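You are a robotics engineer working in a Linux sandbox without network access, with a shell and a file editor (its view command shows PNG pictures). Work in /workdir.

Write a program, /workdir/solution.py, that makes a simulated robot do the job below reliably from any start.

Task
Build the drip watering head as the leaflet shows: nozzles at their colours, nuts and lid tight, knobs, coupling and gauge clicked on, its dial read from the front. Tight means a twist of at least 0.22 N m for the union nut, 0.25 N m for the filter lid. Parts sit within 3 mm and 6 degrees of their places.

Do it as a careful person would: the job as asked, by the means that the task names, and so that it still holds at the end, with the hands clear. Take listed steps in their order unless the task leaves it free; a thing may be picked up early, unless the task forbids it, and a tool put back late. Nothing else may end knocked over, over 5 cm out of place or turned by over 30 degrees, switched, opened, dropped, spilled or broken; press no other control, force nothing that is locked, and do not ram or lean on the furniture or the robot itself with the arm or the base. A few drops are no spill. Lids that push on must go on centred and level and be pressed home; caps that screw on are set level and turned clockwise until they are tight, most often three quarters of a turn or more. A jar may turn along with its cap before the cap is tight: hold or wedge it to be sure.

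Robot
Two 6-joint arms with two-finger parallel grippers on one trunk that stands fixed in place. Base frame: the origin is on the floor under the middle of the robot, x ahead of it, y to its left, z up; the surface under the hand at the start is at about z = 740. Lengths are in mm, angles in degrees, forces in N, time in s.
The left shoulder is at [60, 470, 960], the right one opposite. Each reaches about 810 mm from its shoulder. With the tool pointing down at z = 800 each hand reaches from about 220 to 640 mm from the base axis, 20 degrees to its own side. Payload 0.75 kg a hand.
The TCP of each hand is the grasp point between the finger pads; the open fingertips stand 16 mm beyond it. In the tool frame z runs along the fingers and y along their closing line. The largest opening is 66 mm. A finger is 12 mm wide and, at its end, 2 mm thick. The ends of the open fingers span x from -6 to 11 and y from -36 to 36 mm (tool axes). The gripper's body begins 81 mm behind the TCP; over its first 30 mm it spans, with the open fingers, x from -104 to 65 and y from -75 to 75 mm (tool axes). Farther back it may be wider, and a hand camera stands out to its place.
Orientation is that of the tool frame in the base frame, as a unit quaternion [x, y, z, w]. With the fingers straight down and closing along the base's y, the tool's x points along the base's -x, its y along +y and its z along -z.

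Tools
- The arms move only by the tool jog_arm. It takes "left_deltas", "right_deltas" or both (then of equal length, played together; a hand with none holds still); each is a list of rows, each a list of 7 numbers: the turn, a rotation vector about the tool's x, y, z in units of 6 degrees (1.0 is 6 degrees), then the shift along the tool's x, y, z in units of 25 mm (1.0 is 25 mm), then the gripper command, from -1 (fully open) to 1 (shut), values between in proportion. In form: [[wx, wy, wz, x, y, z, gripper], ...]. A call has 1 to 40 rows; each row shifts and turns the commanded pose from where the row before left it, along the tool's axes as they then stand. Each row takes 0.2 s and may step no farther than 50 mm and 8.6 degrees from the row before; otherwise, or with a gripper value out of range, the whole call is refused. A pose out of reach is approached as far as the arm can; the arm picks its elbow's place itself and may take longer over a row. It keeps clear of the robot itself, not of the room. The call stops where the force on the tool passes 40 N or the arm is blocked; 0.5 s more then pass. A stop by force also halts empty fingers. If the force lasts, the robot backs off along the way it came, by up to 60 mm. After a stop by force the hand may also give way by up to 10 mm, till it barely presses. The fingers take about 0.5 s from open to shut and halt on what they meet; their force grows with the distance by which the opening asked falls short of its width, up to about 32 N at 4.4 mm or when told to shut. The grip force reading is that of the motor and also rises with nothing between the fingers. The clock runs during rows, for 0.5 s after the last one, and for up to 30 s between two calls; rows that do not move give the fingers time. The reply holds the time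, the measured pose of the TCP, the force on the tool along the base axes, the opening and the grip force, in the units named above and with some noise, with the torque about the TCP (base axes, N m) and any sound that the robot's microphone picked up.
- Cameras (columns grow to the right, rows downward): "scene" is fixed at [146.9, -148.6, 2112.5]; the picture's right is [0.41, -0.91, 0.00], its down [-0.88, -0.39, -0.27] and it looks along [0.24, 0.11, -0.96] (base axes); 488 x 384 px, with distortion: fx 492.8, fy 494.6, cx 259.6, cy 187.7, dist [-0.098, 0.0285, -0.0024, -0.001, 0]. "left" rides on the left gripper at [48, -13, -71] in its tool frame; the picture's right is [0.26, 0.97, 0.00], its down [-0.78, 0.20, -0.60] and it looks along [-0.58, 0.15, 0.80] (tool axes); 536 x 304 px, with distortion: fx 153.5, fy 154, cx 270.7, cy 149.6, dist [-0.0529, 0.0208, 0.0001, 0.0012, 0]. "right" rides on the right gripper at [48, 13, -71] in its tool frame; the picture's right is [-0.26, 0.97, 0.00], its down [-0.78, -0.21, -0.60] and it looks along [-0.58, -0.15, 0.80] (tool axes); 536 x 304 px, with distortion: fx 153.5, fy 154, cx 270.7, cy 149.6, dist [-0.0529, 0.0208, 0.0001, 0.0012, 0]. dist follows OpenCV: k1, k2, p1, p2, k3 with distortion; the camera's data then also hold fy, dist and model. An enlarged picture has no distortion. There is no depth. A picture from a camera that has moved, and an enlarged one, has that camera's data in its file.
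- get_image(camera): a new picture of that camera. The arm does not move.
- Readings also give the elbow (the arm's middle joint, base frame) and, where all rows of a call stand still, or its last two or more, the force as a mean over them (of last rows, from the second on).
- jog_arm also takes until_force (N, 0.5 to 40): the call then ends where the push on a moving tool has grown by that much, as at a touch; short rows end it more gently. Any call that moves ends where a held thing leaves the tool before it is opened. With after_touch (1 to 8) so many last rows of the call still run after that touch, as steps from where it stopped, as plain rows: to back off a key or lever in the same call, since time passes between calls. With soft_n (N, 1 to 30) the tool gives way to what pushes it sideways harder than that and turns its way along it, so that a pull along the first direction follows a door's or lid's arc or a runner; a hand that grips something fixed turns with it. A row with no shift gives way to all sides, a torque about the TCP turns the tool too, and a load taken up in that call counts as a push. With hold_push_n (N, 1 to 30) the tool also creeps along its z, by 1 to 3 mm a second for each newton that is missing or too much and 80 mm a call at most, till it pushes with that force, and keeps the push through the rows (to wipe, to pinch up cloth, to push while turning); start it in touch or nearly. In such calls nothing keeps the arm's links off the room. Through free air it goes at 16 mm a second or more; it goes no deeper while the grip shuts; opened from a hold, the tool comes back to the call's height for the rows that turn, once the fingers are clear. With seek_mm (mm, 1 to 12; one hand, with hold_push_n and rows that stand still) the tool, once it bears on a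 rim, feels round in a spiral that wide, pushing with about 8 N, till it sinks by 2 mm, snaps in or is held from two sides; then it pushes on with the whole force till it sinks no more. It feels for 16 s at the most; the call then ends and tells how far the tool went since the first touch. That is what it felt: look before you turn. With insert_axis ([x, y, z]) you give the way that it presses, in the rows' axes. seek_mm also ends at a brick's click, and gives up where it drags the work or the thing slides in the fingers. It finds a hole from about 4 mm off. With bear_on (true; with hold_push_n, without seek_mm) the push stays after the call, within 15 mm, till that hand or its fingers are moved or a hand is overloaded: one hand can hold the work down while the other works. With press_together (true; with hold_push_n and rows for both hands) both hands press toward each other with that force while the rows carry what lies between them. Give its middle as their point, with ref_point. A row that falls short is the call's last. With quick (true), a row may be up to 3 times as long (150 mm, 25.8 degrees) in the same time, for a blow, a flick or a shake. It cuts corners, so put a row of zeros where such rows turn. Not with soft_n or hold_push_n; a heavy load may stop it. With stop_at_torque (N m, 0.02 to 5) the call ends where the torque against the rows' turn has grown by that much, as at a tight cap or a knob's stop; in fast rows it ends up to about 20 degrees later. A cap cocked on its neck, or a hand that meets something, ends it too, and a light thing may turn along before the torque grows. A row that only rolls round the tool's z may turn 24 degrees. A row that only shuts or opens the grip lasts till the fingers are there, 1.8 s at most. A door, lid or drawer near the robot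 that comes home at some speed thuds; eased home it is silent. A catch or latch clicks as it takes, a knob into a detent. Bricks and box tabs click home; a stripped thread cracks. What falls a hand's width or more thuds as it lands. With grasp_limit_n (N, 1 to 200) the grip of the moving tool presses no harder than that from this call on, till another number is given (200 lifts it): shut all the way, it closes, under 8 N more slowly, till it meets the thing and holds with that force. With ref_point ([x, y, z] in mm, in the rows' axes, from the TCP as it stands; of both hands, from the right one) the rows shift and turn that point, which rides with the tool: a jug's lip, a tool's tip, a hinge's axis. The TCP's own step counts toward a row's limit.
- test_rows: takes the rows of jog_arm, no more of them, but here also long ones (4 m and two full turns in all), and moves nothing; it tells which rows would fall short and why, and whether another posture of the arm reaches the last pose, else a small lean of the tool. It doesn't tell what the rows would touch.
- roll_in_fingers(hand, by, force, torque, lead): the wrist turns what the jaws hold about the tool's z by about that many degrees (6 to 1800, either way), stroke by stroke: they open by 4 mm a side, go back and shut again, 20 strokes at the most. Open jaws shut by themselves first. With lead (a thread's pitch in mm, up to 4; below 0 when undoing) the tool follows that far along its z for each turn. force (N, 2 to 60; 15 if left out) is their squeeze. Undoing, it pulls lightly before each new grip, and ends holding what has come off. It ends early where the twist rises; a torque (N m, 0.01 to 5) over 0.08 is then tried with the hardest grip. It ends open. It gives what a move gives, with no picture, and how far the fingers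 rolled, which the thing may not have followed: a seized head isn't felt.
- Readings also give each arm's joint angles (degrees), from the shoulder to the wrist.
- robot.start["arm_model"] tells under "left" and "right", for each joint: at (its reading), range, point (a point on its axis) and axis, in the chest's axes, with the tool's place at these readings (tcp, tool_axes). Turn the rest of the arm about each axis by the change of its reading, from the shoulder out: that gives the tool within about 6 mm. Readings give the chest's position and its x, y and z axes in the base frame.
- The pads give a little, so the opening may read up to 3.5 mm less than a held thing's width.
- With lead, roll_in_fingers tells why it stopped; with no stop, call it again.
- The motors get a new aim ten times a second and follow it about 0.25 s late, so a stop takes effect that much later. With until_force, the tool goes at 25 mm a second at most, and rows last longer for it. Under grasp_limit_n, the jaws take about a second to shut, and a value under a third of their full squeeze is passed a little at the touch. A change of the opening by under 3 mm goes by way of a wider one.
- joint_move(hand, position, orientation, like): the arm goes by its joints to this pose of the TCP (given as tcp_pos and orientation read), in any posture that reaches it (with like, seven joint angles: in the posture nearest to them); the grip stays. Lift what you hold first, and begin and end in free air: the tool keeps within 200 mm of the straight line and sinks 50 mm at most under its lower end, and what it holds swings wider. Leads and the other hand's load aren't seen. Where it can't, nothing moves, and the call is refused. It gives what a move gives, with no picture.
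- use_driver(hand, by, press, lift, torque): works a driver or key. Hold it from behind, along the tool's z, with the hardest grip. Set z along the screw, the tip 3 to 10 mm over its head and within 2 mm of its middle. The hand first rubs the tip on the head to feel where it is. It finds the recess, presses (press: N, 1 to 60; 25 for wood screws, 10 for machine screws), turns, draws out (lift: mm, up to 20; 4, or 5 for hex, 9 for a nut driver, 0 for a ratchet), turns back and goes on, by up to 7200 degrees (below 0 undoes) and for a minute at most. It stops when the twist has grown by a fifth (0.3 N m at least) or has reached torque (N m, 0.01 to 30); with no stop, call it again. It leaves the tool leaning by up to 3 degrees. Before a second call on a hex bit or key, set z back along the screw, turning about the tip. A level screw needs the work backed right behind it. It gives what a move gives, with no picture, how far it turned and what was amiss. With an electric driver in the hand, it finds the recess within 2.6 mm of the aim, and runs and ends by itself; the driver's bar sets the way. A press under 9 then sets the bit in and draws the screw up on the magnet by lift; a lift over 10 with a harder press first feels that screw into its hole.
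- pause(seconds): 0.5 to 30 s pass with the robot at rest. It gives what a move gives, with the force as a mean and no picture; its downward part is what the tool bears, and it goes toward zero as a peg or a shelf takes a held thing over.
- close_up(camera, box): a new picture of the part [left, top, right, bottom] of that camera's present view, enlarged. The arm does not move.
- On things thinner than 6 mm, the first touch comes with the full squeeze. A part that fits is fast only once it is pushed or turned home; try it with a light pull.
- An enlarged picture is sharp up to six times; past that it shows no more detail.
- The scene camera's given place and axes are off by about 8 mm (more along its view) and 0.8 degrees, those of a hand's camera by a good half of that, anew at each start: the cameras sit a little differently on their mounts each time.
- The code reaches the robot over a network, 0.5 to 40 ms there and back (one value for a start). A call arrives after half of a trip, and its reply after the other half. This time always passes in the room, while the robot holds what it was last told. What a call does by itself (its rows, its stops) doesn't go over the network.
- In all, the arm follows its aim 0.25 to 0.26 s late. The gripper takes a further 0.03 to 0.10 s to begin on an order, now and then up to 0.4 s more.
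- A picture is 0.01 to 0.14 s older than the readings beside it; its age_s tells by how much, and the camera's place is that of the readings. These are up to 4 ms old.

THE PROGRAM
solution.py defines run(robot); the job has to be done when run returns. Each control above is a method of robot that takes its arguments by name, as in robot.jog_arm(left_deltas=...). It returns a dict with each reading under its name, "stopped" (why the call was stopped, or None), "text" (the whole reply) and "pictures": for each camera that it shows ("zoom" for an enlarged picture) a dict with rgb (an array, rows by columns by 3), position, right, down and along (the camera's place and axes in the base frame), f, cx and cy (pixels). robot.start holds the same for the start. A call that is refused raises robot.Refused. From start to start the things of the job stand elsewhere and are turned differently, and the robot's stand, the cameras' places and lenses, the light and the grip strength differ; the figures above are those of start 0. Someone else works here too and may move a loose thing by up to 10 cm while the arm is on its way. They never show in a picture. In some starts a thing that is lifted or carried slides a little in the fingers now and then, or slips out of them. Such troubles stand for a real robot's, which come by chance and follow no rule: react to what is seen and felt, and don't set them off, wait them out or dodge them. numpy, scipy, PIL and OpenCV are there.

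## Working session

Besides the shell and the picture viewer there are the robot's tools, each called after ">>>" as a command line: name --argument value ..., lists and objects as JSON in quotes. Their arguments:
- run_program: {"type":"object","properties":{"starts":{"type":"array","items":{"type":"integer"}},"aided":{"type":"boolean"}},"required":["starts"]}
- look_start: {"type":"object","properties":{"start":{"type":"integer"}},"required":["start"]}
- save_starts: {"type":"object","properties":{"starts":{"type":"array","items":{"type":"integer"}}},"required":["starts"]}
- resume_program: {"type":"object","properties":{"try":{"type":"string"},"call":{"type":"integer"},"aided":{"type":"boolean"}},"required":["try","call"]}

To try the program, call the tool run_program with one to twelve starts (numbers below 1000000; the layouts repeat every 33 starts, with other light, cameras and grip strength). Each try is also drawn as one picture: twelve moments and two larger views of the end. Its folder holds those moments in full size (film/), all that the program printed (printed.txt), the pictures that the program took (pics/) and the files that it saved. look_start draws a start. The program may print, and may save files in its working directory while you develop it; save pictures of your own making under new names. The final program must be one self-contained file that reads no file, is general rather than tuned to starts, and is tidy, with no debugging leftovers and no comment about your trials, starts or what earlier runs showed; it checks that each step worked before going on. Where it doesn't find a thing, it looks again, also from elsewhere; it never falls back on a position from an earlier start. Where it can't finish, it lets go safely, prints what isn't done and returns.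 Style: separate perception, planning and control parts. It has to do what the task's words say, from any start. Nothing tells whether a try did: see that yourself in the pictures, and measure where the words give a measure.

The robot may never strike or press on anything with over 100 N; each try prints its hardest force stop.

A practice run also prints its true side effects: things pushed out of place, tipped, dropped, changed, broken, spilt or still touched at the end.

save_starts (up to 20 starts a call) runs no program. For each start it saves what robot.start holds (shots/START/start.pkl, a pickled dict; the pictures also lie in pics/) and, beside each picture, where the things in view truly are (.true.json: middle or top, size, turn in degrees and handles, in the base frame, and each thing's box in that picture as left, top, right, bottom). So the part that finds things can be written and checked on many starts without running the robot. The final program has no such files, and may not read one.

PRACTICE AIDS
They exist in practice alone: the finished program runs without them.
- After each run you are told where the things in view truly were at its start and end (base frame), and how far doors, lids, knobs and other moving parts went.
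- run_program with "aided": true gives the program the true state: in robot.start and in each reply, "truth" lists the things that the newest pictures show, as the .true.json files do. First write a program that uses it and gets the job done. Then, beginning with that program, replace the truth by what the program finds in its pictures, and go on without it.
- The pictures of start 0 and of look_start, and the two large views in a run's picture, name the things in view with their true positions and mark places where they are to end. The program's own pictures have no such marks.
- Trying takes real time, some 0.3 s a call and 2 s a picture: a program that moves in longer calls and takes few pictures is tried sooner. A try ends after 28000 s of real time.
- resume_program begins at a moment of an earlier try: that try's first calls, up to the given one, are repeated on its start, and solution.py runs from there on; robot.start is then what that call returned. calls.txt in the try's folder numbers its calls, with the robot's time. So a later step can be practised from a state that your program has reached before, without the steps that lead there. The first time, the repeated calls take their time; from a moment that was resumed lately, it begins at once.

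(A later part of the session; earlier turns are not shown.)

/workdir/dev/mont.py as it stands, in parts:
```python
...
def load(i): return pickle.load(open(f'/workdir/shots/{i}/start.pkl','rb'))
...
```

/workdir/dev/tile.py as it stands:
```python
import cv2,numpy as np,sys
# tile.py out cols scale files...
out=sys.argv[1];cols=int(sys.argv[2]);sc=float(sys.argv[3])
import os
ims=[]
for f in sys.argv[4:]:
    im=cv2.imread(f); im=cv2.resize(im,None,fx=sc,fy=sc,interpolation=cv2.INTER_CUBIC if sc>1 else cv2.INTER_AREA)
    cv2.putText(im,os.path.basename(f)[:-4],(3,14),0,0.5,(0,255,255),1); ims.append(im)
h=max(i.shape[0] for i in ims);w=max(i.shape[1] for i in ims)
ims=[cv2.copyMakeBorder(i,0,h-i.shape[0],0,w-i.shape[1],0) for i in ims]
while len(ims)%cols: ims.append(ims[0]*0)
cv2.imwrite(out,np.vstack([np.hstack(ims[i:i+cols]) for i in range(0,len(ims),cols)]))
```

```bash
cd /workdir; d=$(ls -d runs/* | tail -1); ls $d $d/pics | head -40; cut -c1-260 $d/printed.txt
```

```text
runs/005_start0:
calls.txt
film
film.png
log.pkl
pics
printed.txt
solution.py

runs/005_start0/pics:
000_left.json
000_left.png
000_right.json
000_right.png
000_scene.json
000_scene.png
055_left.json
055_left.png
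056_left.json
056_left.png
057_left.json
057_left.png
058_zoom.json
058_zoom.png
059_scene.json
059_scene.png
/workdir/runs/005_start0 ['.link', 'solution.py', 'printed.txt', 'pics']
move t 2.1 real 1.89 [ 331. -349.  999.] err [ 1.  1. -1.] [ 0.23 -0.11 -0.23] F [7.2, 3.9, 0.4] [0.05, -0.25, 0.03] [] None
time_s: 2.1
left_tcp_pos: [265.8, 114.5, 1075.7]
left_orientation: [0.002, 1.0, 0.006, -0.004]
left_wrist_force: [-0.6, 1.7, -1.9]
left_torque: [-0.09, -0.11, 0.04]
left_finger_gap: 65.9
left_grasp_force: 0.1
left_joint angles: [59.9, 11.0, 0.0, 72.9, 0.0, 97.0, 59.8]
left_elbow: [118.0, 370.1, 1243.0]
right_tcp_pos: [331.0, -349.0, 999.0]
right_orientation: [0.002, 1.0, 0.002, 0.001]
right_wrist_force: [7.2, 3.9, 0.4]
right_torque: [0.05, -0.25, 0.03]
right_finger_gap: 65.9
right_grasp_force: 0.1
right_joint angles: [24.0, -10.5, 0.0, 113.5, 0.2, 76.9, 24.1]
right_elbow: [63.1, -469.1, 1266.1]
right joints allow a turn about the tool's z of: [150.0, -190.0]
chest position: [0.1, -0.0, 960.0]
chest axes: [[1.0, 0.0, 0.0], [0.0, 1.0, 0.0], [0.0, 0.0, 1.0]]
move t 4.3 real 1.75 [451.6  99.8 951.3] err [ 1.6 -0.2  1.3] [ 0.   -0.11 -0.11] F [-13.4, 11.8, -4.3] [-0.19, -0.28, 0.01] [] None
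move t 5.0 real 0.72 [452.   99.4 951.7] err [ 2.  -0.6  1.7] [-0.11 -0.11 -0.11] F [-12.8, 13.4, -4.5] [-0.2, -0.32, 0.02] [] None
move t 5.7 real 0.80 [452.   99.4 951.7] err [ 2.  -0.6  1.7] [-0.11 -0.11 -0.11] F [-13.3, 12.8, -4.1] [-0.15, -0.26, 0.06] [] None
move t 6.4 real 1.59 [452.   99.3 951.7] err [ 2.  -0.7  1.7] [-0.11 -0.11 -0.23] F [-12.4, 10.5, -3.7] [-0.16, -0.25, 0.01] [] None
move t 7.1 real 0.70 [452.1  99.3 951.7] err [ 1.1 -0.7  1.7] [-0.11 -0.11 -0.23] F [-11.0, 10.6, -3.6] [-0.17, -0.26, 0.01] [] None
move t 7.9 real 0.69 [452.1  98.9 951.5] err [ 0.1 -1.1  1.5] [ 0.   -0.11 -0.23] F [-13.8, 12.9, -4.8] [-0.15, -0.3, 0.02] [] None
move t 8.6 real 0.64 [452.2  98.9 951.5] err [-0.8 -1.1  1.5] [ 0.   -0.11 -0.34] F [-10.7, 10.8, -2.0] [-0.1, -0.23, 0.01] [] None
move t 9.3 real 0.78 [452.3  98.9 951.5] err [-1.7 -1.1  1.5] [-0.11 -0.11 -0.34] F [-11.8, 10.5, -3.4] [-0.11, -0.18, 0.03] [] None
move t 10.0 real 0.69 [453.9  98.8 951.4] err [-1.1 -1.2  1.4] [ 0.   -0.11 -0.34] F [-13.6, 13.4, -3.8] [-0.16, -0.26, 0.03] [] None
move t 10.7 real 0.69 [455.2  99.  951.2] err [-0.8 -1.   1.2] [ 0.   -0.11 -0.34] F [-14.9, 12.9, -3.3] [-0.16, -0.3, 0.02] [] None
move t 11.5 real 1.30 [455.2  99.1 951.2] err [ 0.2 -0.9  1.2] [ 0.    0.   -0.34] F [-12.2, 11.2, -3.9] [-0.15, -0.3, -0.01] [] None
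move t 12.2 real 0.75 [455.2  99.1 951.2] err [ 1.2 -0.9  1.2] [ 0.    0.   -0.34] F [-5.4, 4.1, -0.4] [-0.09, -0.2, -0.02] [] None
move t 12.9 real 0.62 [454.6  99.8 949.9] err [ 1.6 -0.2 -0.1] [ 0.11  0.23 -0.34] F [7.5, -7.0, 3.7] [0.29, 0.2, -0.02] [] None
move t 13.6 real 0.63 [453.6  99.9 948.3] err [ 1.6 -0.1 -1.7] [ 0.23  0.34 -0.34] F [8.8, -8.0, 2.9] [0.28, 0.18, -0.03] [] None
move t 14.3 real 0.70 [452.7  99.7 947. ] err [ 1.7 -0.3 -3. ] [ 0.34  0.46 -0.34] F [11.1, -10.9, 3.7] [0.28, 0.2, -0.04] [] None
move t 15.1 real 0.65 [451.9 100.  944.4] err [ 1.9  0.  -5.6] [ 0.46  0.57 -0.34] F [13.0, -11.4, 2.9] [0.25, 0.21, 0.03] [] None
move t 15.8 real 0.76 [451.  100.3 941.9] err [ 2.   0.3 -8.1] [ 0.69  0.69 -0.34] F [14.2, -13.9, 2.8] [0.25, 0.22, -0.01] [] None
move t 16.5 real 1.34 [449.4 100.5 938.8] err [  1.4   0.5 -11.2] [ 0.92  1.03 -0.34] F [17.0, -16.4, 2.2] [0.25, 0.21, -0.04] [] None
move t 17.2 real 0.71 [448.9 100.8 938.5] err [  0.9  -0.2 -11.5] [ 0.92  1.03 -0.34] F [17.8, -15.8, 2.0] [0.32, 0.21, -0.01] [] None
move t 17.9 real 0.69 [448.7 101.  938.5] err [  0.7  -1.  -11.5] [ 0.92  1.03 -0.34] F [17.9, -17.5, 1.9] [0.29, 0.2, 0.04] [] None
move t 18.7 real 0.63 [448.1 101.7 938.7] err [  0.1  -1.3 -11.3] [ 0.92  1.03 -0.34] F [17.6, -17.6, 2.0] [0.3, 0.22, 0.03] [] None
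move t 19.4 real 0.68 [447.6 102.3 939.1] err [ -0.4  -1.7 -10.9] [ 0.92  1.03 -0.34] F [17.3, -17.7, 1.5] [0.33, 0.21, -0.01] [] None
move t 20.1 real 0.57 [447.4 103.  939.1] err [ -0.6  -2.  -10.9] [ 0.92  1.03 -0.46] F [17.2, -16.4, 1.5] [0.23, 0.15, 0.04] [] None
move t 20.8 real 0.62 [447.8 104.8 938.9] err [ -0.2  -1.2 -11.1] [ 0.92  1.03 -0.34] F [16.2, -15.5, 1.8] [0.21, 0.19, 0.01] [] None
move t 21.5 real 1.20 [447.8 104.8 939. ] err [ -0.2  -0.2 -11. ] [ 0.92  1.03 -0.34] F [5.3, -3.2, -3.3] [-0.04, -0.13, 0.0] [] None
move t 22.3 real 0.60 [447.9 104.8 939.3] err [ -0.1   0.8 -10.7] [ 0.92  1.03 -0.34] F [3.6, -4.7, -3.3] [-0.02, -0.12, 0.03] [] None
move t 23.3 real 0.94 [448.4 103.7 941.3] err [ 0.4  0.7 -8.7] [ 0.57  0.69 -0.23] F [-4.0, 3.9, -4.6] [-0.22, -0.29, -0.03] [] None
move t 24.0 real 0.57 [448.7 103.5 942.5] err [ 0.7  1.5 -7.5] [ 0.46  0.57 -0.23] F [-4.7, 5.0, -5.4] [-0.17, -0.3, -0.02] [] None
move t 24.7 real 0.63 [449.  101.7 945.9] err [ 1.   0.7 -4.1] [ 0.34  0.34 -0.34] F [-9.4, 8.1, -4.5] [-0.19, -0.29, -0.04] [] None
move t 25.4 real 0.74 [449.2 100.9 947.9] err [ 1.2  0.9 -2.1] [ 0.23  0.23 -0.34] F [-9.8, 9.7, -4.4] [-0.24, -0.26, -0.03] [] None
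move t 26.2 real 0.75 [449.2  99.8 949.6] err [ 1.2  0.8 -0.4] [ 0.11  0.11 -0.34] F [-10.7, 11.5, -4.0] [-0.21, -0.32, -0.04] [] None
move t 26.9 real 1.33 [449.2  99.  951. ] err [1.2 1.  1. ] [-0.11  0.   -0.34] F [-14.5, 11.9, -4.5] [-0.23, -0.27, -0.02] [] None
move t 27.6 real 0.63 [449.2  98.9 952.2] err [1.2 0.9 1.2] [-0.11  0.   -0.34] F [-12.9, 12.5, -3.9] [-0.19, -0.29, -0.04] [] None
move t 28.3 real 0.72 [449.2  98.9 952.3] err [1.2 0.9 0.3] [-0.11  0.   -0.34] F [-12.1, 11.9, -5.2] [-0.18, -0.28, 0.0] [] None
move t 29.0 real 0.76 [449.   98.9 953.3] err [1.  0.9 0.3] [-0.11  0.   -0.34] F [-12.3, 13.4, -4.6] [-0.22, -0.3, 0.02] [] None
move t 29.8 real 0.76 [448.7  99.  954. ] err [0.7 1.  0. ] [ 0.    0.   -0.34] F [-12.5, 12.5, -4.7] [-0.2, -0.24, 0.01] [] None
move t 30.5 real 0.74 [448.5  98.9 954.5] err [ 0.5  0.9 -0.5] [ 0.    0.11 -0.34] F [-12.5, 12.3, -4.9] [-0.23, -0.24, -0.02] [] None
move t 31.2 real 0.75 [448.6  98.6 956.7] err [0.6 0.6 0.7] [ 0.    0.   -0.34] F [-13.4, 12.7, -4.3] [-0.24, -0.28, -0.01] [] None
move t 31.9 real 1.10 [448.6  98.4 956.8] err [0.6 0.4 1.8] [ 0.    0.   -0.34] F [-7.2, 6.7, -0.9] [0.03, -0.05, 0.0] [] None
move t 32.6 real 0.53 [448.5  98.3 956.7] err [0.5 0.3 2.7] [ 0.    0.   -0.34] F [-6.9, 7.9, -0.8] [0.08, 0.08, 0.0] [] None
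move t 33.4 real 0.75 [448.7  98.2 956.6] err [0.7 0.2 3.6] [-0.11  0.   -0.34] F [-3.9, 3.2, 2.2] [0.3, 0.21, -0.02] [] None
move t 34.1 real 0.55 [448.9  97.7 956.3] err [ 0.9 -0.3  4.3] [-0.23 -0.11 -0.34] F [-2.9, 1.9, 3.2] [0.23, 0.24, 0.01] [] None
move t 34.8 real 0.64 [449.3  97.6 954.3] err [ 1.3 -0.4  3.3] [-0.23 -0.11 -0.34] F [3.8, -4.1, 3.7] [0.25, 0.2, -0.04] [] None
move t 35.5 real 0.72 [449.2  97.6 954.2] err [ 1.2 -0.4  4.2] [-0.23 -0.11 -0.34] F [4.2, -3.4, 4.1] [0.27, 0.22, -0.04] [] None
move t 36.2 real 0.72 [449.3  97.4 953.3] err [ 1.3 -0.6  4.3] [-0.23 -0.23 -0.34] F [3.7, -3.6, 5.1] [0.29, 0.22, -0.02] [] None
move t 37.0 real 1.39 [449.4  97.2 953.1] err [ 1.4 -0.8  5.1] [-0.34 -0.23 -0.34] F [3.1, -2.8, 4.3] [0.24, 0.24, -0.03] [] None
0.8128635883331299 dict_keys(['stopped', 'text', 'taken', 'truth', 'pictures'])
0.6328654289245605 dict_keys(['stopped', 'text', 'taken', 'truth', 'pictures'])
0.7365460395812988 dict_keys(['stopped', 'text', 'taken', 'truth', 'pictures'])
0.7374112606048584 (306, 536, 3) 2.14 times; it has an f, cx and cy of its own
0.8110079765319824
4.18986964225769 time_s: 42.5
left_tcp_pos: [449.2, 97.2, 951.8]
left_orientation: [0.003, 1.0, -0.002, 0.001]
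left_wrist_force: [-2.7, 2.4, 2.5]
left_mean force: [2.01, -1.38, 3.5]
left_torque: [0.19, 0.13, -0.02]
left_finger_gap: 65.9
left_grasp_force: 0.2
left_joint angles: [43.7, 39.9, 0.0, 50.1, 0.1, 89.7, 43.4]
left_elbow: [232.0, 304.9, 1151.9]
right_tcp_pos: [328.0, -350.5, 999.3]
right_orientation: [0.002, 1.0, 0.003, 0.0]
right_wrist_force: [2.7, 0.7, -1.2]
right_mean force: [2.16, 1.17, -0.59]
right_torque: [0.02, -0.04, -0.06]
right_finger_gap: 65.9
right_grasp_force: 0.1
right_joint angles: [23.9, -11.1, 0.0, 114.0, 0.3, 77.0, 24.0]
right_elbow: [61.0, -470.1, 1266.0]
chest position: [0.1, -0.0, 960.0]
chest axes: [[1.0, 0.0, 0.0], [0.0, 1.0, 0.0], [0.0, 0.0, 1.0]]
0.9897325038909912 {'stopped': None, 'text': 'left hand would fall short: row 1 (row 1: the arm is stretched; short by 201.0 mm and 0.0 degrees; no clear posture reaches the last pose from here)', 'left hand would fall short': 'row 1 (row 1: the arm is stretch
```

```bash
cd /workdir; python3 dev/tile.py dev/t.png 2 1.7 runs/005_start0/pics/05[7-9]_*.png; cat runs/005_start0/pics/05[78]*.json; ls -la runs/005_start0/
```

```text
{"position": [400.6, 85.1, 1024.9], "right": [-0.2517, 0.9677, -0.0067], "down": [0.7737, 0.2054, 0.5993], "along": [0.5814, 0.1457, -0.8004], "f": 153.5, "cx": 270.7, "cy": 149.6, "fy": 154.0, "dist": [-0.0529, 0.0208, 0.0001, 0.0012, 0], "model": "radial", "age_s": 0.035}{"position": [400.5, 85.1, 1024.9], "right": [-0.2517, 0.9677, -0.0067], "down": [0.7737, 0.2054, 0.5993], "along": [0.5814, 0.1457, -0.8004], "f": 328.1, "cx": 270.1, "cy": 196.5, "age_s": 0.045}total 3920
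drwxr-xr-x 4 agent agent    4096 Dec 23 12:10 .
drwxr-xr-x 5 agent agent    4096 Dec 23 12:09 ..
-rw-r--r-- 1 agent agent     963 Jan  1  1970 calls.txt
drwxr-xr-x 2 agent agent    4096 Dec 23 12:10 film
-rw-r--r-- 1 agent agent 1225870 Jan  1  1970 film.png
-rw-r--r-- 1 agent agent 2746276 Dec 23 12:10 log.pkl
drwxr-xr-x 2 agent agent    4096 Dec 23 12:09 pics
-rw-r--r-- 1 agent agent   10791 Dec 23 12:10 printed.txt
-rw-r--r-- 1 agent agent    2098 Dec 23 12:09 solution.py
```

View /workdir/dev/t.png

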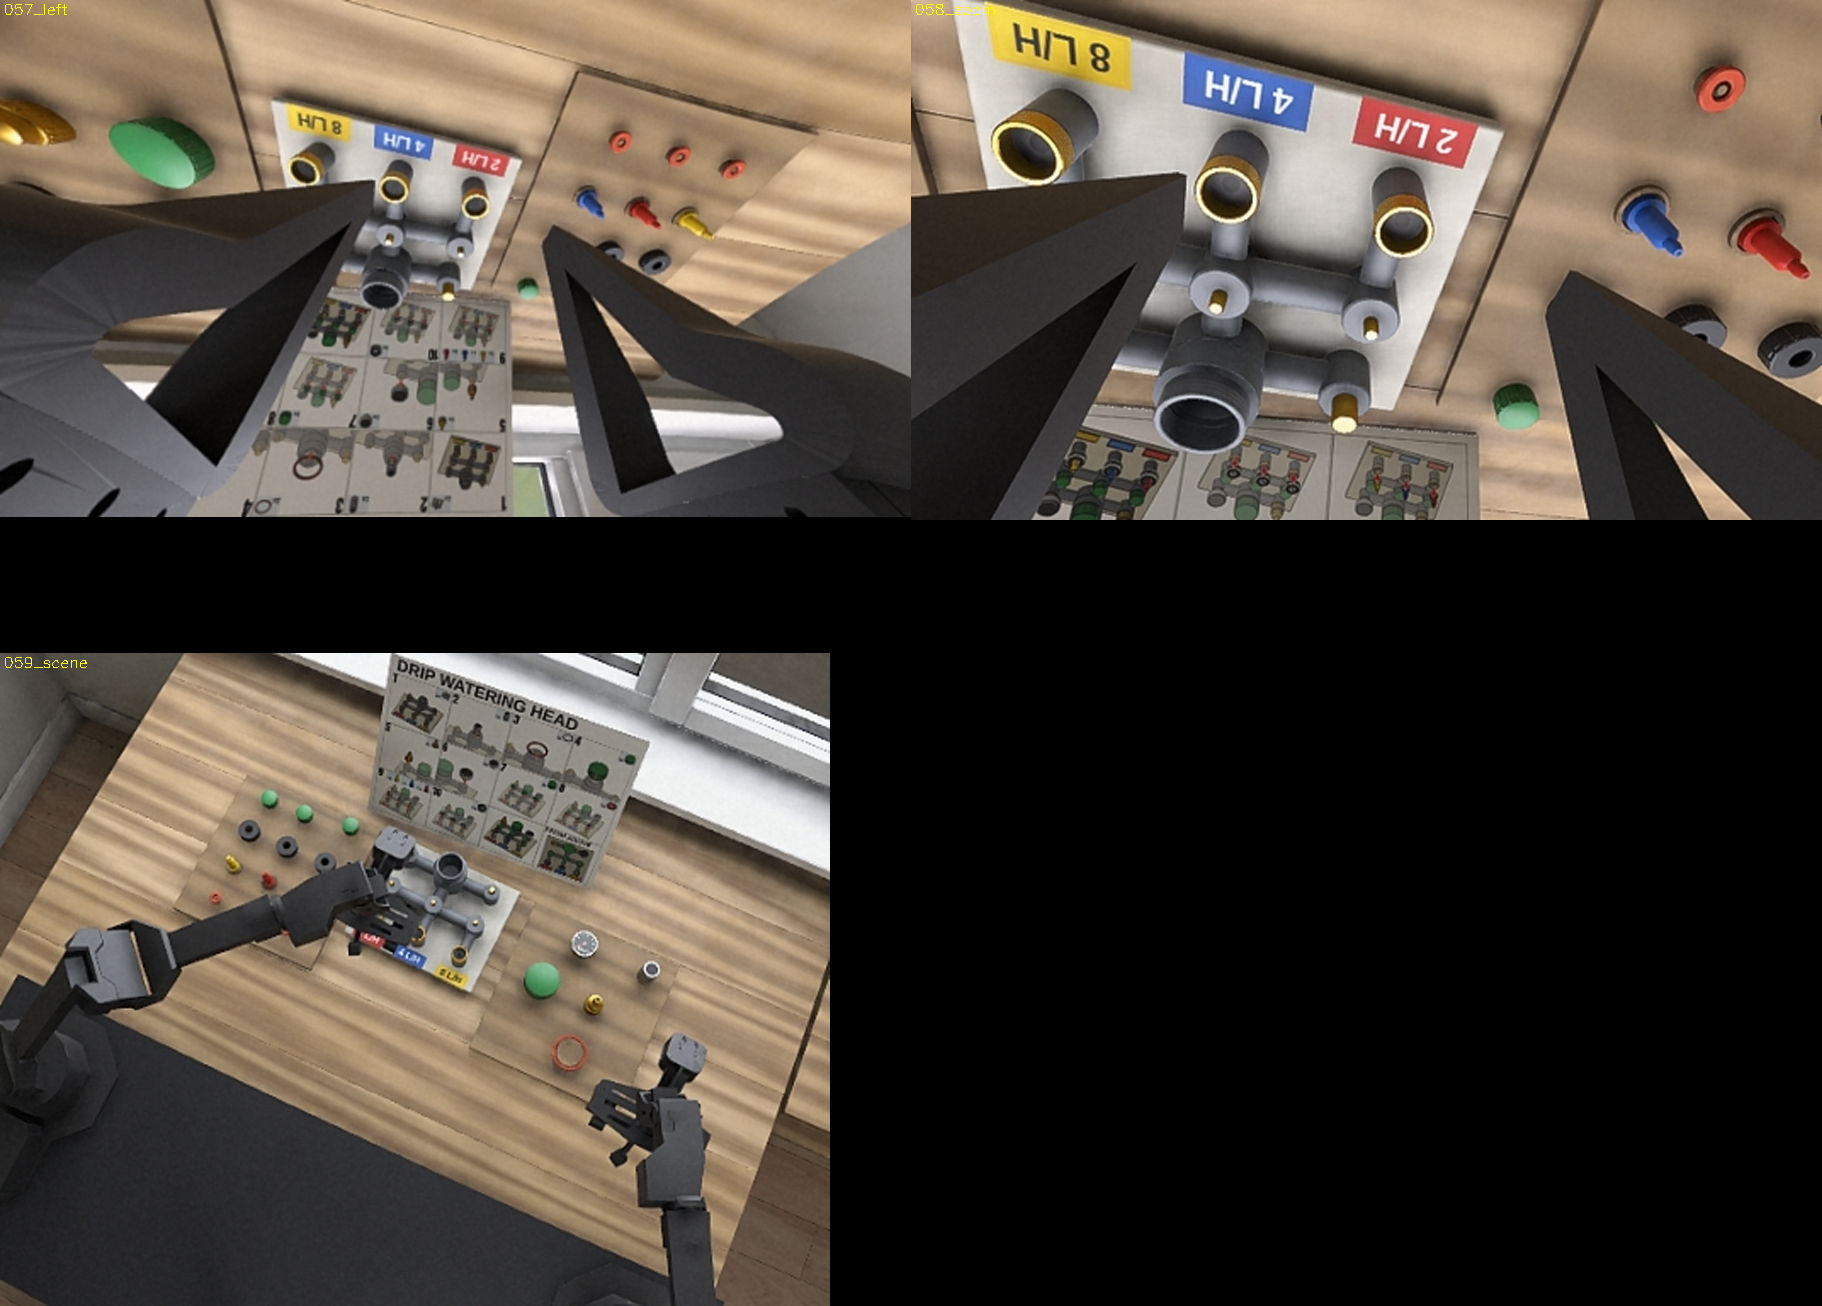

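```bash
cd /workdir; cat > dev/kin0.py <<'E'
import numpy as np,pickle
from scipy.spatial.transform import Rotation as Rot
np.set_printoptions(precision=2,suppress=True,linewidth=200)
J=[0,1,3,4,5,6]
class Kin:
    def __init__(s,start,h):
        m=start['arm_model'][h]; c=np.array([0,0,960.])
        s.q0=np.array(m['at'])[J]; s.P=np.array(m['point'])[J]+c; s.A=np.array(m['axis'])[J]; s.A/=np.linalg.norm(s.A,axis=1)[:,None]
        s.p=np.array(m['tcp'])+c; s.R=Rot.from_matrix(np.array(m['tool_axes']).T).as_matrix()
    def fk(s,q,jac=False):
        R=np.eye(3);t=np.zeros(3);ax=[];pt=[]
        for a,p,d in zip(s.A,s.P,np.radians(q-s.q0)):
            ax.append(R@a);pt.append(R@p+t)
            Q=Rot.from_rotvec(a*d).as_matrix(); t=t+R@(p-Q@p); R=R@Q
        p=R@s.p+t; R=R@s.R
        if not jac: return p,R
        ax=np.array(ax);pt=np.array(pt)
        return p,R,np.vstack([np.cross(ax,p-pt).T,ax.T])
    def ik(s,p,R,q):
        q=q.copy()
        for i in range(20):
            p1,R1,Jm=s.fk(q,True); e=np.r_[p-p1,Rot.from_matrix(R@R1.T).as_rotvec()]
            q+=np.degrees(np.linalg.solve(Jm,e))
        return q
if __name__=='__main__':
    st=pickle.load(open('shots/0/start.pkl','rb')); L=pickle.load(open('runs/005_start0/log.pkl','rb'))
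    k=Kin(st,'left')
    print(k.fk(np.array([0,0,90,0,90,0.])))
    q=np.zeros(6);R=np.eye(3);t=np.zeros(3)
    for a,p,d in zip(k.A,k.P,np.radians(q-k.q0)):
        print(R@a,R@p+t); Q=Rot.from_rotvec(a*d).as_matrix(); t=t+R@(p-Q@p); R=R@Q
    print(k.fk(q))
    p=np.array(st['left_tcp_pos']);R=Rot.from_quat(st['left_orientation']).as_matrix()
    for n,a,r in L:
        if 'left_deltas' in a and n=='jog_arm':
            for row in a['left_deltas']:
                p=p+R@np.array(row[3:6])*25; R=R@Rot.from_rotvec(np.array(row[:3])*6,degrees=True).as_matrix()
            qm=np.array(r['left_joint angles'])[J]; qc=k.ik(p,R,qm)
            qr=k.ik(np.array(r['left_tcp_pos']),Rot.from_quat(r['left_orientation']).as_matrix(),qm)
            p1,R1,Jm=k.fk(qm,True); Jm[:3]/=1000
            tau=Jm.T@np.r_[r['left_wrist_force'],r['left_torque']]
            print(qc,qr-qc,tau,p1-r['left_tcp_pos'])
E
python3 dev/kin0.py
```

```text
(array([ 419.58,  470.  , 1060.23]), array([[-1., -0.,  0.],
       [-0.,  1., -0.],
       [-0., -0., -1.]]))
[ 0.  0. -1.] [ 60. 470. 912.]
[0. 1. 0.] [ 60. 470. 960.]
[0. 1. 0.] [ 119.55  469.96 1259.99]
[ 0. -0. -1.] [ 119.51  470.   1459.99]
[ 0.  1. -0.] [ 119.49  470.   1560.02]
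[ 0.  0. -1.] [ 119.59  470.01 1664.84]
(array([ 119.49,  470.01, 1759.85]), array([[ 1.,  0., -0.],
       [-0.,  1., -0.],
       [ 0.,  0.,  1.]]))
[43.49 39.78 50.73  0.03 89.52 43.44] [-0.07  0.3  -0.78 -0.08  0.4  -0.19] [0.33 2.13 4.52 0.07 3.23 0.01] [-0.09  0.03  0.47]
[43.49 39.78 50.73  0.03 89.52 43.44] [-0.1   0.39 -1.02  0.    0.47 -0.22] [-0.53  2.21  4.67 -0.26  3.33  0.02] [-0.25  0.21  0.18]
[43.49 39.78 50.73  0.03 89.52 43.44] [-0.1   0.39 -1.02  0.    0.47 -0.22] [-0.15  2.07  4.62 -0.1   3.4   0.06] [-0.25  0.21  0.18]
[43.49 39.78 50.73  0.03 89.52 43.44] [-0.09  0.41 -1.05  0.    0.49 -0.32] [0.47 1.84 4.05 0.12 2.95 0.01] [-0.25  0.31  0.18]
[43.41 40.   50.34  0.03 89.69 43.37] [-0.03  0.21 -0.71  0.    0.33 -0.26] [-0.09  1.75  3.81 -0.08  2.75  0.01] [-0.1   0.07  0.7 ]
[43.34 40.21 49.95  0.03 89.87 43.29] [ 0.11  0.16 -0.58 -0.08  0.33 -0.12] [ 0.04  2.44  4.87 -0.08  3.45  0.02] [ 0.12  0.26 -0.35]
[43.27 40.43 49.56  0.03 90.04 43.22] [ 0.17 -0.03 -0.22 -0.08  0.18 -0.17] [-0.28  0.97  3.38 -0.18  2.8   0.01] [0.27 0.02 0.17]
[43.2  40.65 49.16  0.03 90.22 43.15] [ 0.21 -0.32  0.28  0.   -0.13 -0.14] [0.23 1.76 3.94 0.05 2.95 0.03] [0.17 0.02 0.17]
[43.12 40.88 48.76  0.03 90.4  43.07] [ 0.2  -0.08 -0.12 -0.08  0.12 -0.14] [-0.26  1.93  4.59 -0.15  3.52  0.03] [ 0.16 -0.07 -0.26]
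[43.05 41.1  48.35  0.03 90.58 43.  ] [ 0.16 -0.06 -0.13 -0.08  0.1  -0.18] [0.41 1.63 4.52 0.07 3.61 0.02] [-0.01 -0.05  0.04]
[43.12 40.88 48.76  0.03 90.4  43.07] [ 0.06  0.24 -0.66 -0.    0.42 -0.29] [ 0.11  1.94  4.1  -0.06  2.99 -0.01] [-0.26  0.09  0.04]
[43.2  40.65 49.16  0.03 90.22 43.15] [-0.02  0.46 -1.07 -0.    0.6  -0.36] [ 0.4   0.07  1.23  0.07  1.14 -0.02] [-0.26  0.09  0.04]
[43.27 40.43 49.56  0.03 90.04 43.22] [-0.13  0.66 -1.17  0.07  0.76 -0.47] [ 0.   -1.76 -2.79 -0.08 -1.7  -0.02] [-0.16 -0.14  0.3 ]
[43.34 40.21 49.95  0.03 89.87 43.29] [-0.13  0.81 -1.12  0.07  0.73 -0.48] [-0.07 -1.38 -2.91 -0.12 -2.05 -0.03] [ 0.59 -0.    0.33]
[43.41 40.   50.34  0.03 89.69 43.37] [-0.12  1.04 -1.29  0.06  0.82 -0.47] [ 0.21 -1.86 -3.88 -0.   -2.76 -0.04] [ 0.34 -0.01  0.06]
[43.49 39.78 50.73  0.03 89.52 43.44] [-0.16  1.19 -1.06  0.06  0.61 -0.5 ] [-0.36 -1.51 -4.04 -0.16 -3.12  0.03] [0.37 0.41 0.06]
[43.56 39.57 51.11  0.03 89.35 43.51] [-0.16  1.41 -0.97 -0.03  0.54 -0.5 ] [ 0.2  -1.53 -4.57  0.04 -3.63 -0.01] [ 0.09 -0.07  0.47]
[43.63 39.36 51.49  0.03 89.19 43.59] [-0.16  1.67 -0.86  0.04  0.56 -0.5 ] [ 0.15 -1.36 -5.25  0.   -4.38 -0.04] [-0.03  0.07 -0.06]
[43.56 39.16 51.84  0.03 89.03 43.51] [-0.07  1.71 -0.86  0.04  0.53 -0.41] [-0.41 -1.21 -5.2  -0.25 -4.37 -0.01] [-0.03  0.24  0.03]
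[43.48 38.96 52.2   0.03 88.88 43.43] [ 0.01  1.82 -1.06  0.04  0.62 -0.33] [ 0.16 -1.21 -5.48  0.   -4.65  0.04] [-0.08  0.28 -0.07]
[43.4  38.77 52.54  0.03 88.72 43.35] [ 0.08  1.75 -0.97  0.04  0.59 -0.27] [ 0.31 -1.25 -5.48  0.07 -4.59  0.03] [-0.22 -0.19 -0.48]
[43.32 38.57 52.89  0.03 88.57 43.27] [ 0.15  1.72 -0.98  0.04  0.64 -0.2 ] [ 0.5  -0.95 -5.3   0.09 -4.55 -0.01] [-0.22 -0.32 -0.56]
[43.24 38.38 53.23  0.03 88.42 43.2 ] [ 0.19  1.73 -1.    0.04  0.65 -0.27] [-0.02 -1.04 -5.22 -0.05 -4.47  0.04] [-0.52 -0.55 -0.25]
[43.17 38.19 53.57  0.03 88.27 43.12] [ 0.1   1.66 -0.82  0.04  0.54 -0.25] [ 0.07 -1.15 -5.03  0.01 -4.19  0.01] [-0.15 -0.52  0.14]
[43.24 38.38 53.23  0.03 88.42 43.2 ] [ 0.02  1.46 -0.5   0.03  0.41 -0.33] [-0.7   1.51 -0.44 -0.32 -1.35  0.  ] [-0.15 -0.52  0.04]
[43.32 38.57 52.89  0.03 88.57 43.27] [-0.07  1.29 -0.24  0.03  0.34 -0.41] [ 0.48  1.54 -0.37  0.12 -1.28  0.03] [-0.25 -0.52 -0.26]
[43.4  38.77 52.54  0.03 88.72 43.35] [-0.1   0.91  0.05  0.05 -0.06 -0.33] [-0.02  2.2   2.18 -0.06  0.74 -0.03] [ 0.1  -0.22  0.75]
[43.48 38.96 52.2   0.03 88.88 43.43] [-0.19  0.64  0.3   0.06 -0.2  -0.42] [-0.2   2.67  2.71 -0.17  1.02 -0.02] [ 0.08 -0.28  0.59]
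[43.56 39.16 51.84  0.03 89.03 43.51] [-0.12  0.58 -0.26 -0.01  0.16 -0.47] [ 0.35  2.24  3.56  0.05  2.13 -0.04] [ 0.22 -0.18  0.31]
[43.63 39.36 51.49  0.03 89.19 43.59] [-0.15  0.41 -0.33 -0.01  0.25 -0.5 ] [-0.12  2.17  3.78 -0.06  2.4  -0.03] [-0.34 -0.32  0.41]
[43.71 39.56 51.13  0.03 89.35 43.66] [-0.15  0.26 -0.39 -0.    0.29 -0.49] [-0.48  1.93  4.   -0.26  2.75 -0.04] [0.18 0.28 0.27]
[43.79 39.76 50.76  0.03 89.51 43.74] [-0.2  -0.03 -0.14  0.08  0.09 -0.54] [ 0.77  2.23  4.76  0.25  3.39 -0.02] [ 0.04 -0.09  0.44]
[43.79 39.76 50.58  0.03 89.7  43.74] [-0.19 -0.01 -0.21  0.08  0.14 -0.53] [-0.04  1.89  4.43 -0.09  3.25 -0.04] [0.05 0.01 0.29]
[43.79 39.76 50.39  0.03 89.89 43.74] [-0.19 -0.01 -0.04  0.08 -0.03 -0.53] [-0.14  2.6   4.63 -0.12  3.07  0.  ] [0.05 0.01 0.19]
[43.79 39.76 50.2   0.03 90.08 43.74] [-0.17 -0.05  0.04  0.08 -0.06 -0.52] [-0.67  2.22  4.63 -0.29  3.26  0.02] [-0.01  0.25  0.24]
[43.79 39.76 50.01  0.03 90.27 43.74] [-0.13 -0.06  0.1  -0.   -0.04 -0.47] [-0.22  2.33  4.61 -0.1   3.22  0.01] [-0.36 -0.52 -0.35]
[43.79 39.76 49.81  0.03 90.46 43.74] [-0.14  0.01  0.08  0.08 -0.01 -0.48] [-0.11  2.4   4.61 -0.05  3.17 -0.02] [-0.17 -0.41 -0.33]
[43.79 39.76 49.62  0.03 90.65 43.74] [-0.09  0.01 -0.15 -0.    0.14 -0.43] [ 0.06  2.01  4.54 -0.01  3.32 -0.01] [-0.28 -0.1  -0.43]
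[43.79 39.76 49.81  0.03 90.46 43.74] [-0.07  0.05 -0.44 -0.    0.39 -0.42] [ 0.07  0.5   2.18 -0.03  1.95  0.  ] [-0.28  0.1  -0.53]
[43.79 39.76 50.01  0.03 90.27 43.74] [-0.06  0.05 -0.61 -0.    0.56 -0.4 ] [-0.5   0.58  2.4  -0.19  2.2   0.  ] [-0.18  0.2  -0.43]
[43.79 39.76 50.2   0.03 90.08 43.74] [-0.1   0.04 -0.75  0.08  0.64 -0.44] [ 0.23 -0.81  0.68  0.01  1.36 -0.02] [ 0.12 -0.18  0.19]
[43.79 39.76 50.39  0.03 89.89 43.74] [-0.08  0.01 -0.84  0.09  0.59 -0.42] [ 0.33 -1.38  0.04  0.13  1.01  0.01] [0.17 0.08 0.49]
[43.79 39.76 50.58  0.03 89.7  43.74] [-0.1   0.11 -0.83  0.09  0.48 -0.44] [ 0.22 -1.7  -1.9   0.03 -0.8  -0.04] [-0.21  0.16  0.4 ]
[43.79 39.76 50.76  0.03 89.51 43.74] [-0.09  0.09 -0.96  0.09  0.63 -0.43] [-0.2  -1.89 -1.95 -0.13 -0.73 -0.04] [ 0.14 -0.08  0.5 ]
[43.79 39.77 50.95  0.03 89.32 43.74] [-0.05  0.06 -0.93  0.01  0.54 -0.4 ] [ 0.04 -2.43 -2.2  -0.05 -0.68 -0.02] [ 0.04  0.13 -0.59]
[43.79 39.77 51.13  0.03 89.13 43.74] [-0.08  0.04 -1.04  0.09  0.6  -0.42] [-0.03 -2.01 -1.79 -0.03 -0.5  -0.03] [ 0.19  0.09 -0.39]
```

```bash
cd /workdir; python3 -c "import torch" ; python3 -c "import numba"; python3 -c "import matplotlib; print('mpl')"; which gcc cc g++; df -h /workdir | tail -1
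cat > dev/exlib.py <<'E'
import numpy as np, cv2, time, pickle, os
from scipy.spatial.transform import Rotation as Rot
np.set_printoptions(precision=2,suppress=True,linewidth=200)
D=np.diag([-1.,1,-1])
SH={'left':np.array([60,470,960.]),'right':np.array([60,-470,960.])}
def Rz(a): return Rot.from_euler('z',a,degrees=True).as_matrix()
def Ry(a): return Rot.from_euler('y',a,degrees=True).as_matrix()
def Rx(a): return Rot.from_euler('x',a,degrees=True).as_matrix()
def tool(yaw,pitch=0): return Rz(yaw)@Ry(-pitch)@D
def azim(h,p): return np.degrees(np.arctan2(p[1]-SH[h][1],p[0]-SH[h][0]))
class Ex:
    def __init__(s,robot):
        s.robot=robot; s.r=robot.start; s.log=[('start',{},dict(robot.start))]
        s.cmd={h:s.pose(h) for h in SH}; s.g={h:-1 for h in SH}; s.t0=time.time()
    def pose(s,h): return np.array(s.r[h+'_tcp_pos']),Rot.from_quat(s.r[h+'_orientation']).as_matrix()
    def call(s,name,**k):
        r=getattr(s.robot,name)(**k)
        if 'left_tcp_pos' in r: s.r=r
        s.log.append((name,k,dict(r))); return r
    def move(s,h,p1,R1=None,g=None,step=40,still=0,quiet=False,**k):
        p0,R0=s.cmd[h]; p1=np.array(p1,float)
        if R1 is None: R1=R0
        if g is not None: s.g[h]=g
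        rv=Rot.from_matrix(R0.T@R1).as_rotvec(degrees=True)
        n=int(max(1,np.ceil(np.linalg.norm(p1-p0)/step),np.ceil(np.linalg.norm(rv)/8)))
        rows=[];R=R0
        for i in range(n):
            rows.append(list(rv/n/6)+list(R.T@(p1-p0)/n/25)+[s.g[h]]); R=R@Rot.from_rotvec(rv/n,degrees=True).as_matrix()
        rows+=[[0]*6+[s.g[h]]]*still
        s.cmd[h]=(p1,R1)
        r=s.call('jog_arm',**{h+'_deltas':rows},**k)
        if not quiet: s.show(h)
        return r
    def show(s,h):
        p,R=s.pose(h); r=s.r
        print(h[0],r['time_s'],p,'err',p-s.cmd[h][0],Rot.from_matrix(R@s.cmd[h][1].T).as_rotvec(degrees=True),'F',r[h+'_wrist_force'],r[h+'_torque'],'gap',r[h+'_finger_gap'],r[h+'_grasp_force'],r['stopped'],{k:v for k,v in r.items() if not k.startswith(('left','right','chest','text','time_s','truth','pictures','stopped'))})
    def truth(s,name): return [t for t in s.robot.start['truth'] if t['name']==name]
    def save(s):
        pickle.dump(s.log,open('log.pkl','wb')); print('real',time.time()-s.t0,time.strftime('%X'))
def project(pic,P):
    P=np.atleast_2d(P)-pic['position']; X=np.c_[P@pic['right'],P@pic['down'],P@pic['along']]
    K=np.array([[pic['f'],0,pic['cx']],[0,pic.get('fy',pic['f']),pic['cy']],[0,0,1]])
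    return cv2.projectPoints(X,np.zeros(3),np.zeros(3),K,np.array(pic.get('dist',[0]*5),float))[0][:,0]
def zoom_at(e,cam,pic,P,half):
    u=project(pic,P)[0]; H,W=pic['rgb'].shape[:2]
    hw=half*pic['f']/((np.array(P)-pic['position'])@pic['along']); hh=hw*H/W
    b=[max(0,u[0]-hw),max(0,u[1]-hh),min(W,u[0]+hw),min(H,u[1]+hh)]
    try: return e.call('close_up',camera=cam,box=[int(round(x)) for x in b])
    except e.robot.Refused as x: print('refused',x,b)
E
cat > dev/ex1.py <<'E'
def run(robot):
    e=Ex(robot); print(time.strftime('%X'))
    e.move('left',[200,700,1000],tool(0)); e.move('right',[200,-700,1000],tool(0))
    pic=e.call('get_image',camera='scene')['pictures']['scene']
    c=np.array(e.truth('manifold plate')[0]['centre'])
    zoom_at(e,'scene',pic,c,190)
    for dx in(-60,60):
        for dy in(-60,60): zoom_at(e,'scene',pic,c+[dx,dy,0],100)
    lid=np.array(e.truth('filter lid')[0]['centre'])
    for d in([0,-40,0],[70,-60,0],[-70,-80,0]): zoom_at(e,'scene',pic,lid+d,90)
    zoom_at(e,'scene',pic,e.truth('filter screen')[0]['centre'],70)
    n=np.array(e.truth('red nozzle')[0]['centre'])
    for d in([-30,0,0],[100,0,0]): zoom_at(e,'scene',pic,n+d,90)
    zoom_at(e,'scene',pic,n,230);zoom_at(e,'scene',pic,lid+[0,-50,0],230)
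    e.save()
E
cat dev/exlib.py dev/ex1.py > solution.py
```

```text
/dev/vda        252G  1.5G   80G   2% /
Traceback (most recent call last):
  File "<string>", line 1, in <module>
    import torch
ModuleNotFoundError: No module named 'torch'
Traceback (most recent call last):
  File "<string>", line 1, in <module>
    import numba
ModuleNotFoundError: No module named 'numba'
Traceback (most recent call last):
  File "<string>", line 1, in <module>
    import matplotlib; print('mpl')
    ^^^^^^^^^^^^^^^^^
ModuleNotFoundError: No module named 'matplotlib'
which: no gcc in (/usr/local/sbin:/usr/local/bin:/usr/sbin:/usr/bin:/sbin:/bin)
which: no cc in (/usr/local/sbin:/usr/local/bin:/usr/sbin:/usr/bin:/sbin:/bin)
which: no g++ in (/usr/local/sbin:/usr/local/bin:/usr/sbin:/usr/bin:/sbin:/bin)
```

>>> run_program --starts '[25,16,11,0]' --aided true

```text
start 25: the program ran to its end; ended at 7 s after 16 calls; force stops 0; side effects: none; picture: runs/006_start25/film.png
truly, at the start (base frame, mm): manifold plate middle [363.0, 45.0, 779.0], turned 98.0 degrees; rubber seal middle [440.0, 400.0, 757.0], turned -90.0 degrees; red nozzle middle [522.0, 347.0, 771.0], turned -162.0 degrees; rubber seal middle [440.0, 330.0, 757.0], turned -90.0 degrees; blue nozzle middle [521.0, 278.0, 771.0], turned 134.0 degrees; rubber seal middle [440.0, 260.0, 757.0], turned -90.0 degrees; yellow nozzle middle [505.0, 400.0, 771.0], turned -90.0 degrees; filter screen middle [643.0, -281.0, 772.0], turned 87.0 degrees; filter gasket middle [455.0, -260.0, 757.0], turned -90.0 degrees; union nut middle [591.0, 391.0, 756.0], turned 80.0 degrees; valve knob middle [643.0, 400.0, 758.0], turned -90.0 degrees; union nut middle [575.0, 330.0, 756.0], turned -90.0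 degrees; valve knob middle [657.0, 332.0, 758.0], turned -40.0 degrees; union nut middle [575.0, 255.0, 756.0], turned -90.0 degrees; valve knob middle [643.0, 260.0, 758.0], turned -90.0 degrees; filter lid middle [545.0, -170.0, 763.0], turned -90.0 degrees
truly, at the end (base frame, mm): manifold plate middle [363.0, 45.0, 779.0], turned 98.0 degrees; rubber seal middle [440.0, 400.0, 757.0], turned -90.0 degrees; red nozzle middle [522.0, 347.0, 771.0], turned -162.0 degrees; rubber seal middle [440.0, 330.0, 757.0], turned -90.0 degrees; blue nozzle middle [521.0, 278.0, 771.0], turned 134.0 degrees; rubber seal middle [440.0, 260.0, 757.0], turned -90.0 degrees; yellow nozzle middle [505.0, 400.0, 771.0], turned -90.0 degrees; filter screen middle [643.0, -281.0, 772.0], turned 87.0 degrees; filter gasket middle [455.0, -260.0, 757.0], turned -90.0 degrees; union nut middle [591.0, 391.0, 756.0], turned 80.0 degrees; valve knob middle [643.0, 400.0, 758.0], turned -90.0 degrees; union nut middle [575.0, 330.0, 756.0], turned -90.0 degrees; valve knob middle [657.0, 332.0, 758.0], turned -40.0 degrees; union nut middle [575.0, 255.0, 756.0], turned -90.0 degrees; valve knob middle [643.0, 260.0, 758.0], turned -90.0 degrees; filter lid middle [545.0, -170.0, 763.0], turned -90.0 degrees
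12:13:29
l 3.1 [199.6 694.6 993.8] err [-0.4 -5.4 -6.2] [-1.26 -0.34  0.11] F [-3.4, -6.1, -3.2] [-0.23, 0.23, -0.05] gap 65.9 0.0 None {}
r 6.7 [ 197.8 -694.7  991.2] err [-2.2  5.3 -8.8] [1.72 0.   0.  ] F [-3.4, 6.5, -1.5] [0.23, 0.16, 0.0] gap 65.9 0.2 None {}
real 12.775349378585815 12:13:41

start 16: the program ran to its end; ended at 7 s after 16 calls; force stops 0; side effects: none; picture: runs/006_start16/film.png
truly, at the start (base frame, mm): manifold plate middle [518.0, 40.0, 779.0], turned 13.0 degrees; rubber seal middle [440.0, 400.0, 757.0], turned -90.0 degrees; red nozzle middle [505.0, 330.0, 771.0], turned -90.0 degrees; rubber seal middle [440.0, 330.0, 757.0], turned -90.0 degrees; blue nozzle middle [505.0, 260.0, 771.0], turned -90.0 degrees; rubber seal middle [440.0, 260.0, 757.0], turned -90.0 degrees; yellow nozzle middle [505.0, 400.0, 771.0], turned -90.0 degrees; filter screen middle [349.0, -183.0, 754.0], turned 86.0 degrees; filter gasket middle [443.0, -260.0, 757.0], turned -90.0 degrees; union nut middle [565.0, 386.0, 756.0], turned 160.0 degrees; valve knob middle [643.0, 400.0, 758.0], turned -90.0 degrees; union nut middle [575.0, 330.0, 756.0], turned -90.0 degrees; valve knob middle [643.0, 330.0, 758.0], turned -90.0 degrees; union nut middle [579.0, 264.0, 756.0], turned 36.0 degrees; valve knob middle [640.0, 249.0, 758.0], turned 125.0 degrees; filter lid middle [534.0, -171.0, 763.0], turned -90.0 degrees
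truly, at the end (base frame, mm): manifold plate middle [518.0, 40.0, 779.0], turned 13.0 degrees; rubber seal middle [440.0, 400.0, 757.0], turned -90.0 degrees; red nozzle middle [505.0, 330.0, 771.0], turned -90.0 degrees; rubber seal middle [440.0, 330.0, 757.0], turned -90.0 degrees; blue nozzle middle [505.0, 260.0, 771.0], turned -90.0 degrees; rubber seal middle [440.0, 260.0, 757.0], turned -90.0 degrees; yellow nozzle middle [505.0, 400.0, 771.0], turned -90.0 degrees; filter screen middle [349.0, -183.0, 754.0], turned 86.0 degrees; filter gasket middle [443.0, -260.0, 757.0], turned -90.0 degrees; union nut middle [565.0, 386.0, 756.0], turned 160.0 degrees; valve knob middle [643.0, 400.0, 758.0], turned -90.0 degrees; union nut middle [575.0, 330.0, 756.0], turned -90.0 degrees; valve knob middle [643.0, 330.0, 758.0], turned -90.0 degrees; union nut middle [579.0, 264.0, 756.0], turned 36.0 degrees; valve knob middle [640.0, 249.0, 758.0], turned 125.0 degrees; filter lid middle [534.0, -171.0, 763.0], turned -90.0 degrees
12:13:26
l 3.4 [198.7 690.8 994.1] err [-1.3 -9.2 -5.9] [-1.38  0.23  0.  ] F [-3.6, -7.0, -2.9] [-0.21, 0.27, -0.01] gap 66.0 0.2 None {}
r 7.1 [ 197.3 -693.9  991.9] err [-2.7  6.1 -8.1] [1.72 0.11 0.  ] F [-3.6, 5.2, -2.3] [0.17, 0.23, 0.04] gap 66.0 0.0 None {}
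real 12.240437030792236 12:13:38

start 11: the program ran to its end; ended at 7 s after 16 calls; force stops 0; side effects: none; picture: runs/006_start11/film.png
truly, at the start (base frame, mm): manifold plate middle [394.0, 100.0, 779.0], turned -94.0 degrees; rubber seal middle [440.0, 455.0, 757.0], turned -91.0 degrees; red nozzle middle [504.0, 384.0, 771.0], turned -91.0 degrees; rubber seal middle [439.0, 385.0, 757.0], turned -91.0 degrees; blue nozzle middle [504.0, 314.0, 771.0], turned -91.0 degrees; rubber seal middle [439.0, 315.0, 757.0], turned -91.0 degrees; yellow nozzle middle [505.0, 454.0, 771.0], turned -91.0 degrees; filter screen middle [599.0, 183.0, 764.0], turned 169.0 degrees; filter gasket middle [430.0, -209.0, 757.0], turned -87.0 degrees; union nut middle [575.0, 459.0, 756.0], turned -91.0 degrees; valve knob middle [643.0, 453.0, 758.0], turned -91.0 degrees; union nut middle [574.0, 384.0, 756.0], turned -91.0 degrees; valve knob middle [650.0, 395.0, 758.0], turned -117.0 degrees; union nut middle [574.0, 309.0, 756.0], turned -91.0 degrees; valve knob middle [660.0, 308.0, 758.0], turned 141.0 degrees; filter lid middle [514.0, -114.0, 763.0], turned -87.0 degrees
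truly, at the end (base frame, mm): manifold plate middle [394.0, 100.0, 779.0], turned -94.0 degrees; rubber seal middle [440.0, 455.0, 757.0], turned -91.0 degrees; red nozzle middle [504.0, 384.0, 771.0], turned -91.0 degrees; rubber seal middle [439.0, 385.0, 757.0], turned -91.0 degrees; blue nozzle middle [504.0, 314.0, 771.0], turned -91.0 degrees; rubber seal middle [439.0, 315.0, 757.0], turned -91.0 degrees; yellow nozzle middle [505.0, 454.0, 771.0], turned -91.0 degrees; filter screen middle [599.0, 183.0, 764.0], turned 169.0 degrees; filter gasket middle [430.0, -209.0, 757.0], turned -87.0 degrees; union nut middle [575.0, 459.0, 756.0], turned -91.0 degrees; valve knob middle [643.0, 453.0, 758.0], turned -91.0 degrees; union nut middle [574.0, 384.0, 756.0], turned -91.0 degrees; valve knob middle [650.0, 395.0, 758.0], turned -117.0 degrees; union nut middle [574.0, 309.0, 756.0], turned -91.0 degrees; valve knob middle [660.0, 308.0, 758.0], turned 141.0 degrees; filter lid middle [514.0, -114.0, 763.0], turned -87.0 degrees
12:13:27
l 3.0 [199.  694.8 996.6] err [-1.  -5.2 -3.4] [-1.15 -0.23  0.11] F [-3.4, -6.3, -2.6] [-0.21, 0.26, -0.02] gap 66.1 0.1 None {}
r 6.9 [ 196.  -694.2  992.3] err [-4.   5.8 -7.7] [ 1.95  0.11 -0.11] F [-2.8, 6.8, -2.3] [0.32, 0.03, 0.0] gap 66.1 0.1 None {}
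real 12.122692108154297 12:13:39

start 0: the program ran to its end; ended at 7 s after 16 calls; force stops 0; side effects: none; picture: runs/006_start0/film.png
truly, at the start (base frame, mm): manifold plate middle [572.0, 48.0, 779.0], turned -92.0 degrees; rubber seal middle [440.0, 400.0, 757.0], turned -90.0 degrees; red nozzle middle [505.0, 330.0, 771.0], turned -90.0 degrees; rubber seal middle [440.0, 330.0, 757.0], turned -90.0 degrees; blue nozzle middle [505.0, 260.0, 771.0], turned -90.0 degrees; rubber seal middle [440.0, 260.0, 757.0], turned -90.0 degrees; yellow nozzle middle [505.0, 400.0, 771.0], turned -90.0 degrees; filter screen middle [617.0, -327.0, 772.0], turned -9.0 degrees; filter gasket middle [442.0, -257.0, 757.0], turned -91.0 degrees; union nut middle [575.0, 405.0, 756.0], turned -90.0 degrees; valve knob middle [643.0, 400.0, 758.0], turned -90.0 degrees; union nut middle [575.0, 330.0, 756.0], turned -90.0 degrees; valve knob middle [643.0, 330.0, 758.0], turned -90.0 degrees; union nut middle [575.0, 255.0, 756.0], turned -90.0 degrees; valve knob middle [655.0, 245.0, 758.0], turned 162.0 degrees; filter lid middle [534.0, -168.0, 763.0], turned -91.0 degrees
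truly, at the end (base frame, mm): manifold plate middle [572.0, 48.0, 779.0], turned -92.0 degrees; rubber seal middle [440.0, 400.0, 757.0], turned -90.0 degrees; red nozzle middle [505.0, 330.0, 771.0], turned -90.0 degrees; rubber seal middle [440.0, 330.0, 757.0], turned -90.0 degrees; blue nozzle middle [505.0, 260.0, 771.0], turned -90.0 degrees; rubber seal middle [440.0, 260.0, 757.0], turned -90.0 degrees; yellow nozzle middle [505.0, 400.0, 771.0], turned -90.0 degrees; filter screen middle [617.0, -327.0, 772.0], turned -9.0 degrees; filter gasket middle [442.0, -257.0, 757.0], turned -91.0 degrees; union nut middle [575.0, 405.0, 756.0], turned -90.0 degrees; valve knob middle [643.0, 400.0, 758.0], turned -90.0 degrees; union nut middle [575.0, 330.0, 756.0], turned -90.0 degrees; valve knob middle [643.0, 330.0, 758.0], turned -90.0 degrees; union nut middle [575.0, 255.0, 756.0], turned -90.0 degrees; valve knob middle [655.0, 245.0, 758.0], turned 162.0 degrees; filter lid middle [534.0, -168.0, 763.0], turned -91.0 degrees
12:13:27
l 3.5 [197.8 693.  992.3] err [-2.2 -7.  -7.7] [-1.72  0.23 -0.11] F [-3.7, -4.8, -3.2] [-0.26, 0.23, 0.0] gap 65.9 0.0 None {}
r 7.1 [ 197.8 -694.9  993.2] err [-2.2  5.1 -6.8] [ 1.6  -0.11  0.11] F [-3.1, 5.5, -2.2] [0.18, 0.19, 0.01] gap 65.9 0.1 None {}
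real 12.265966176986694 12:13:39
```

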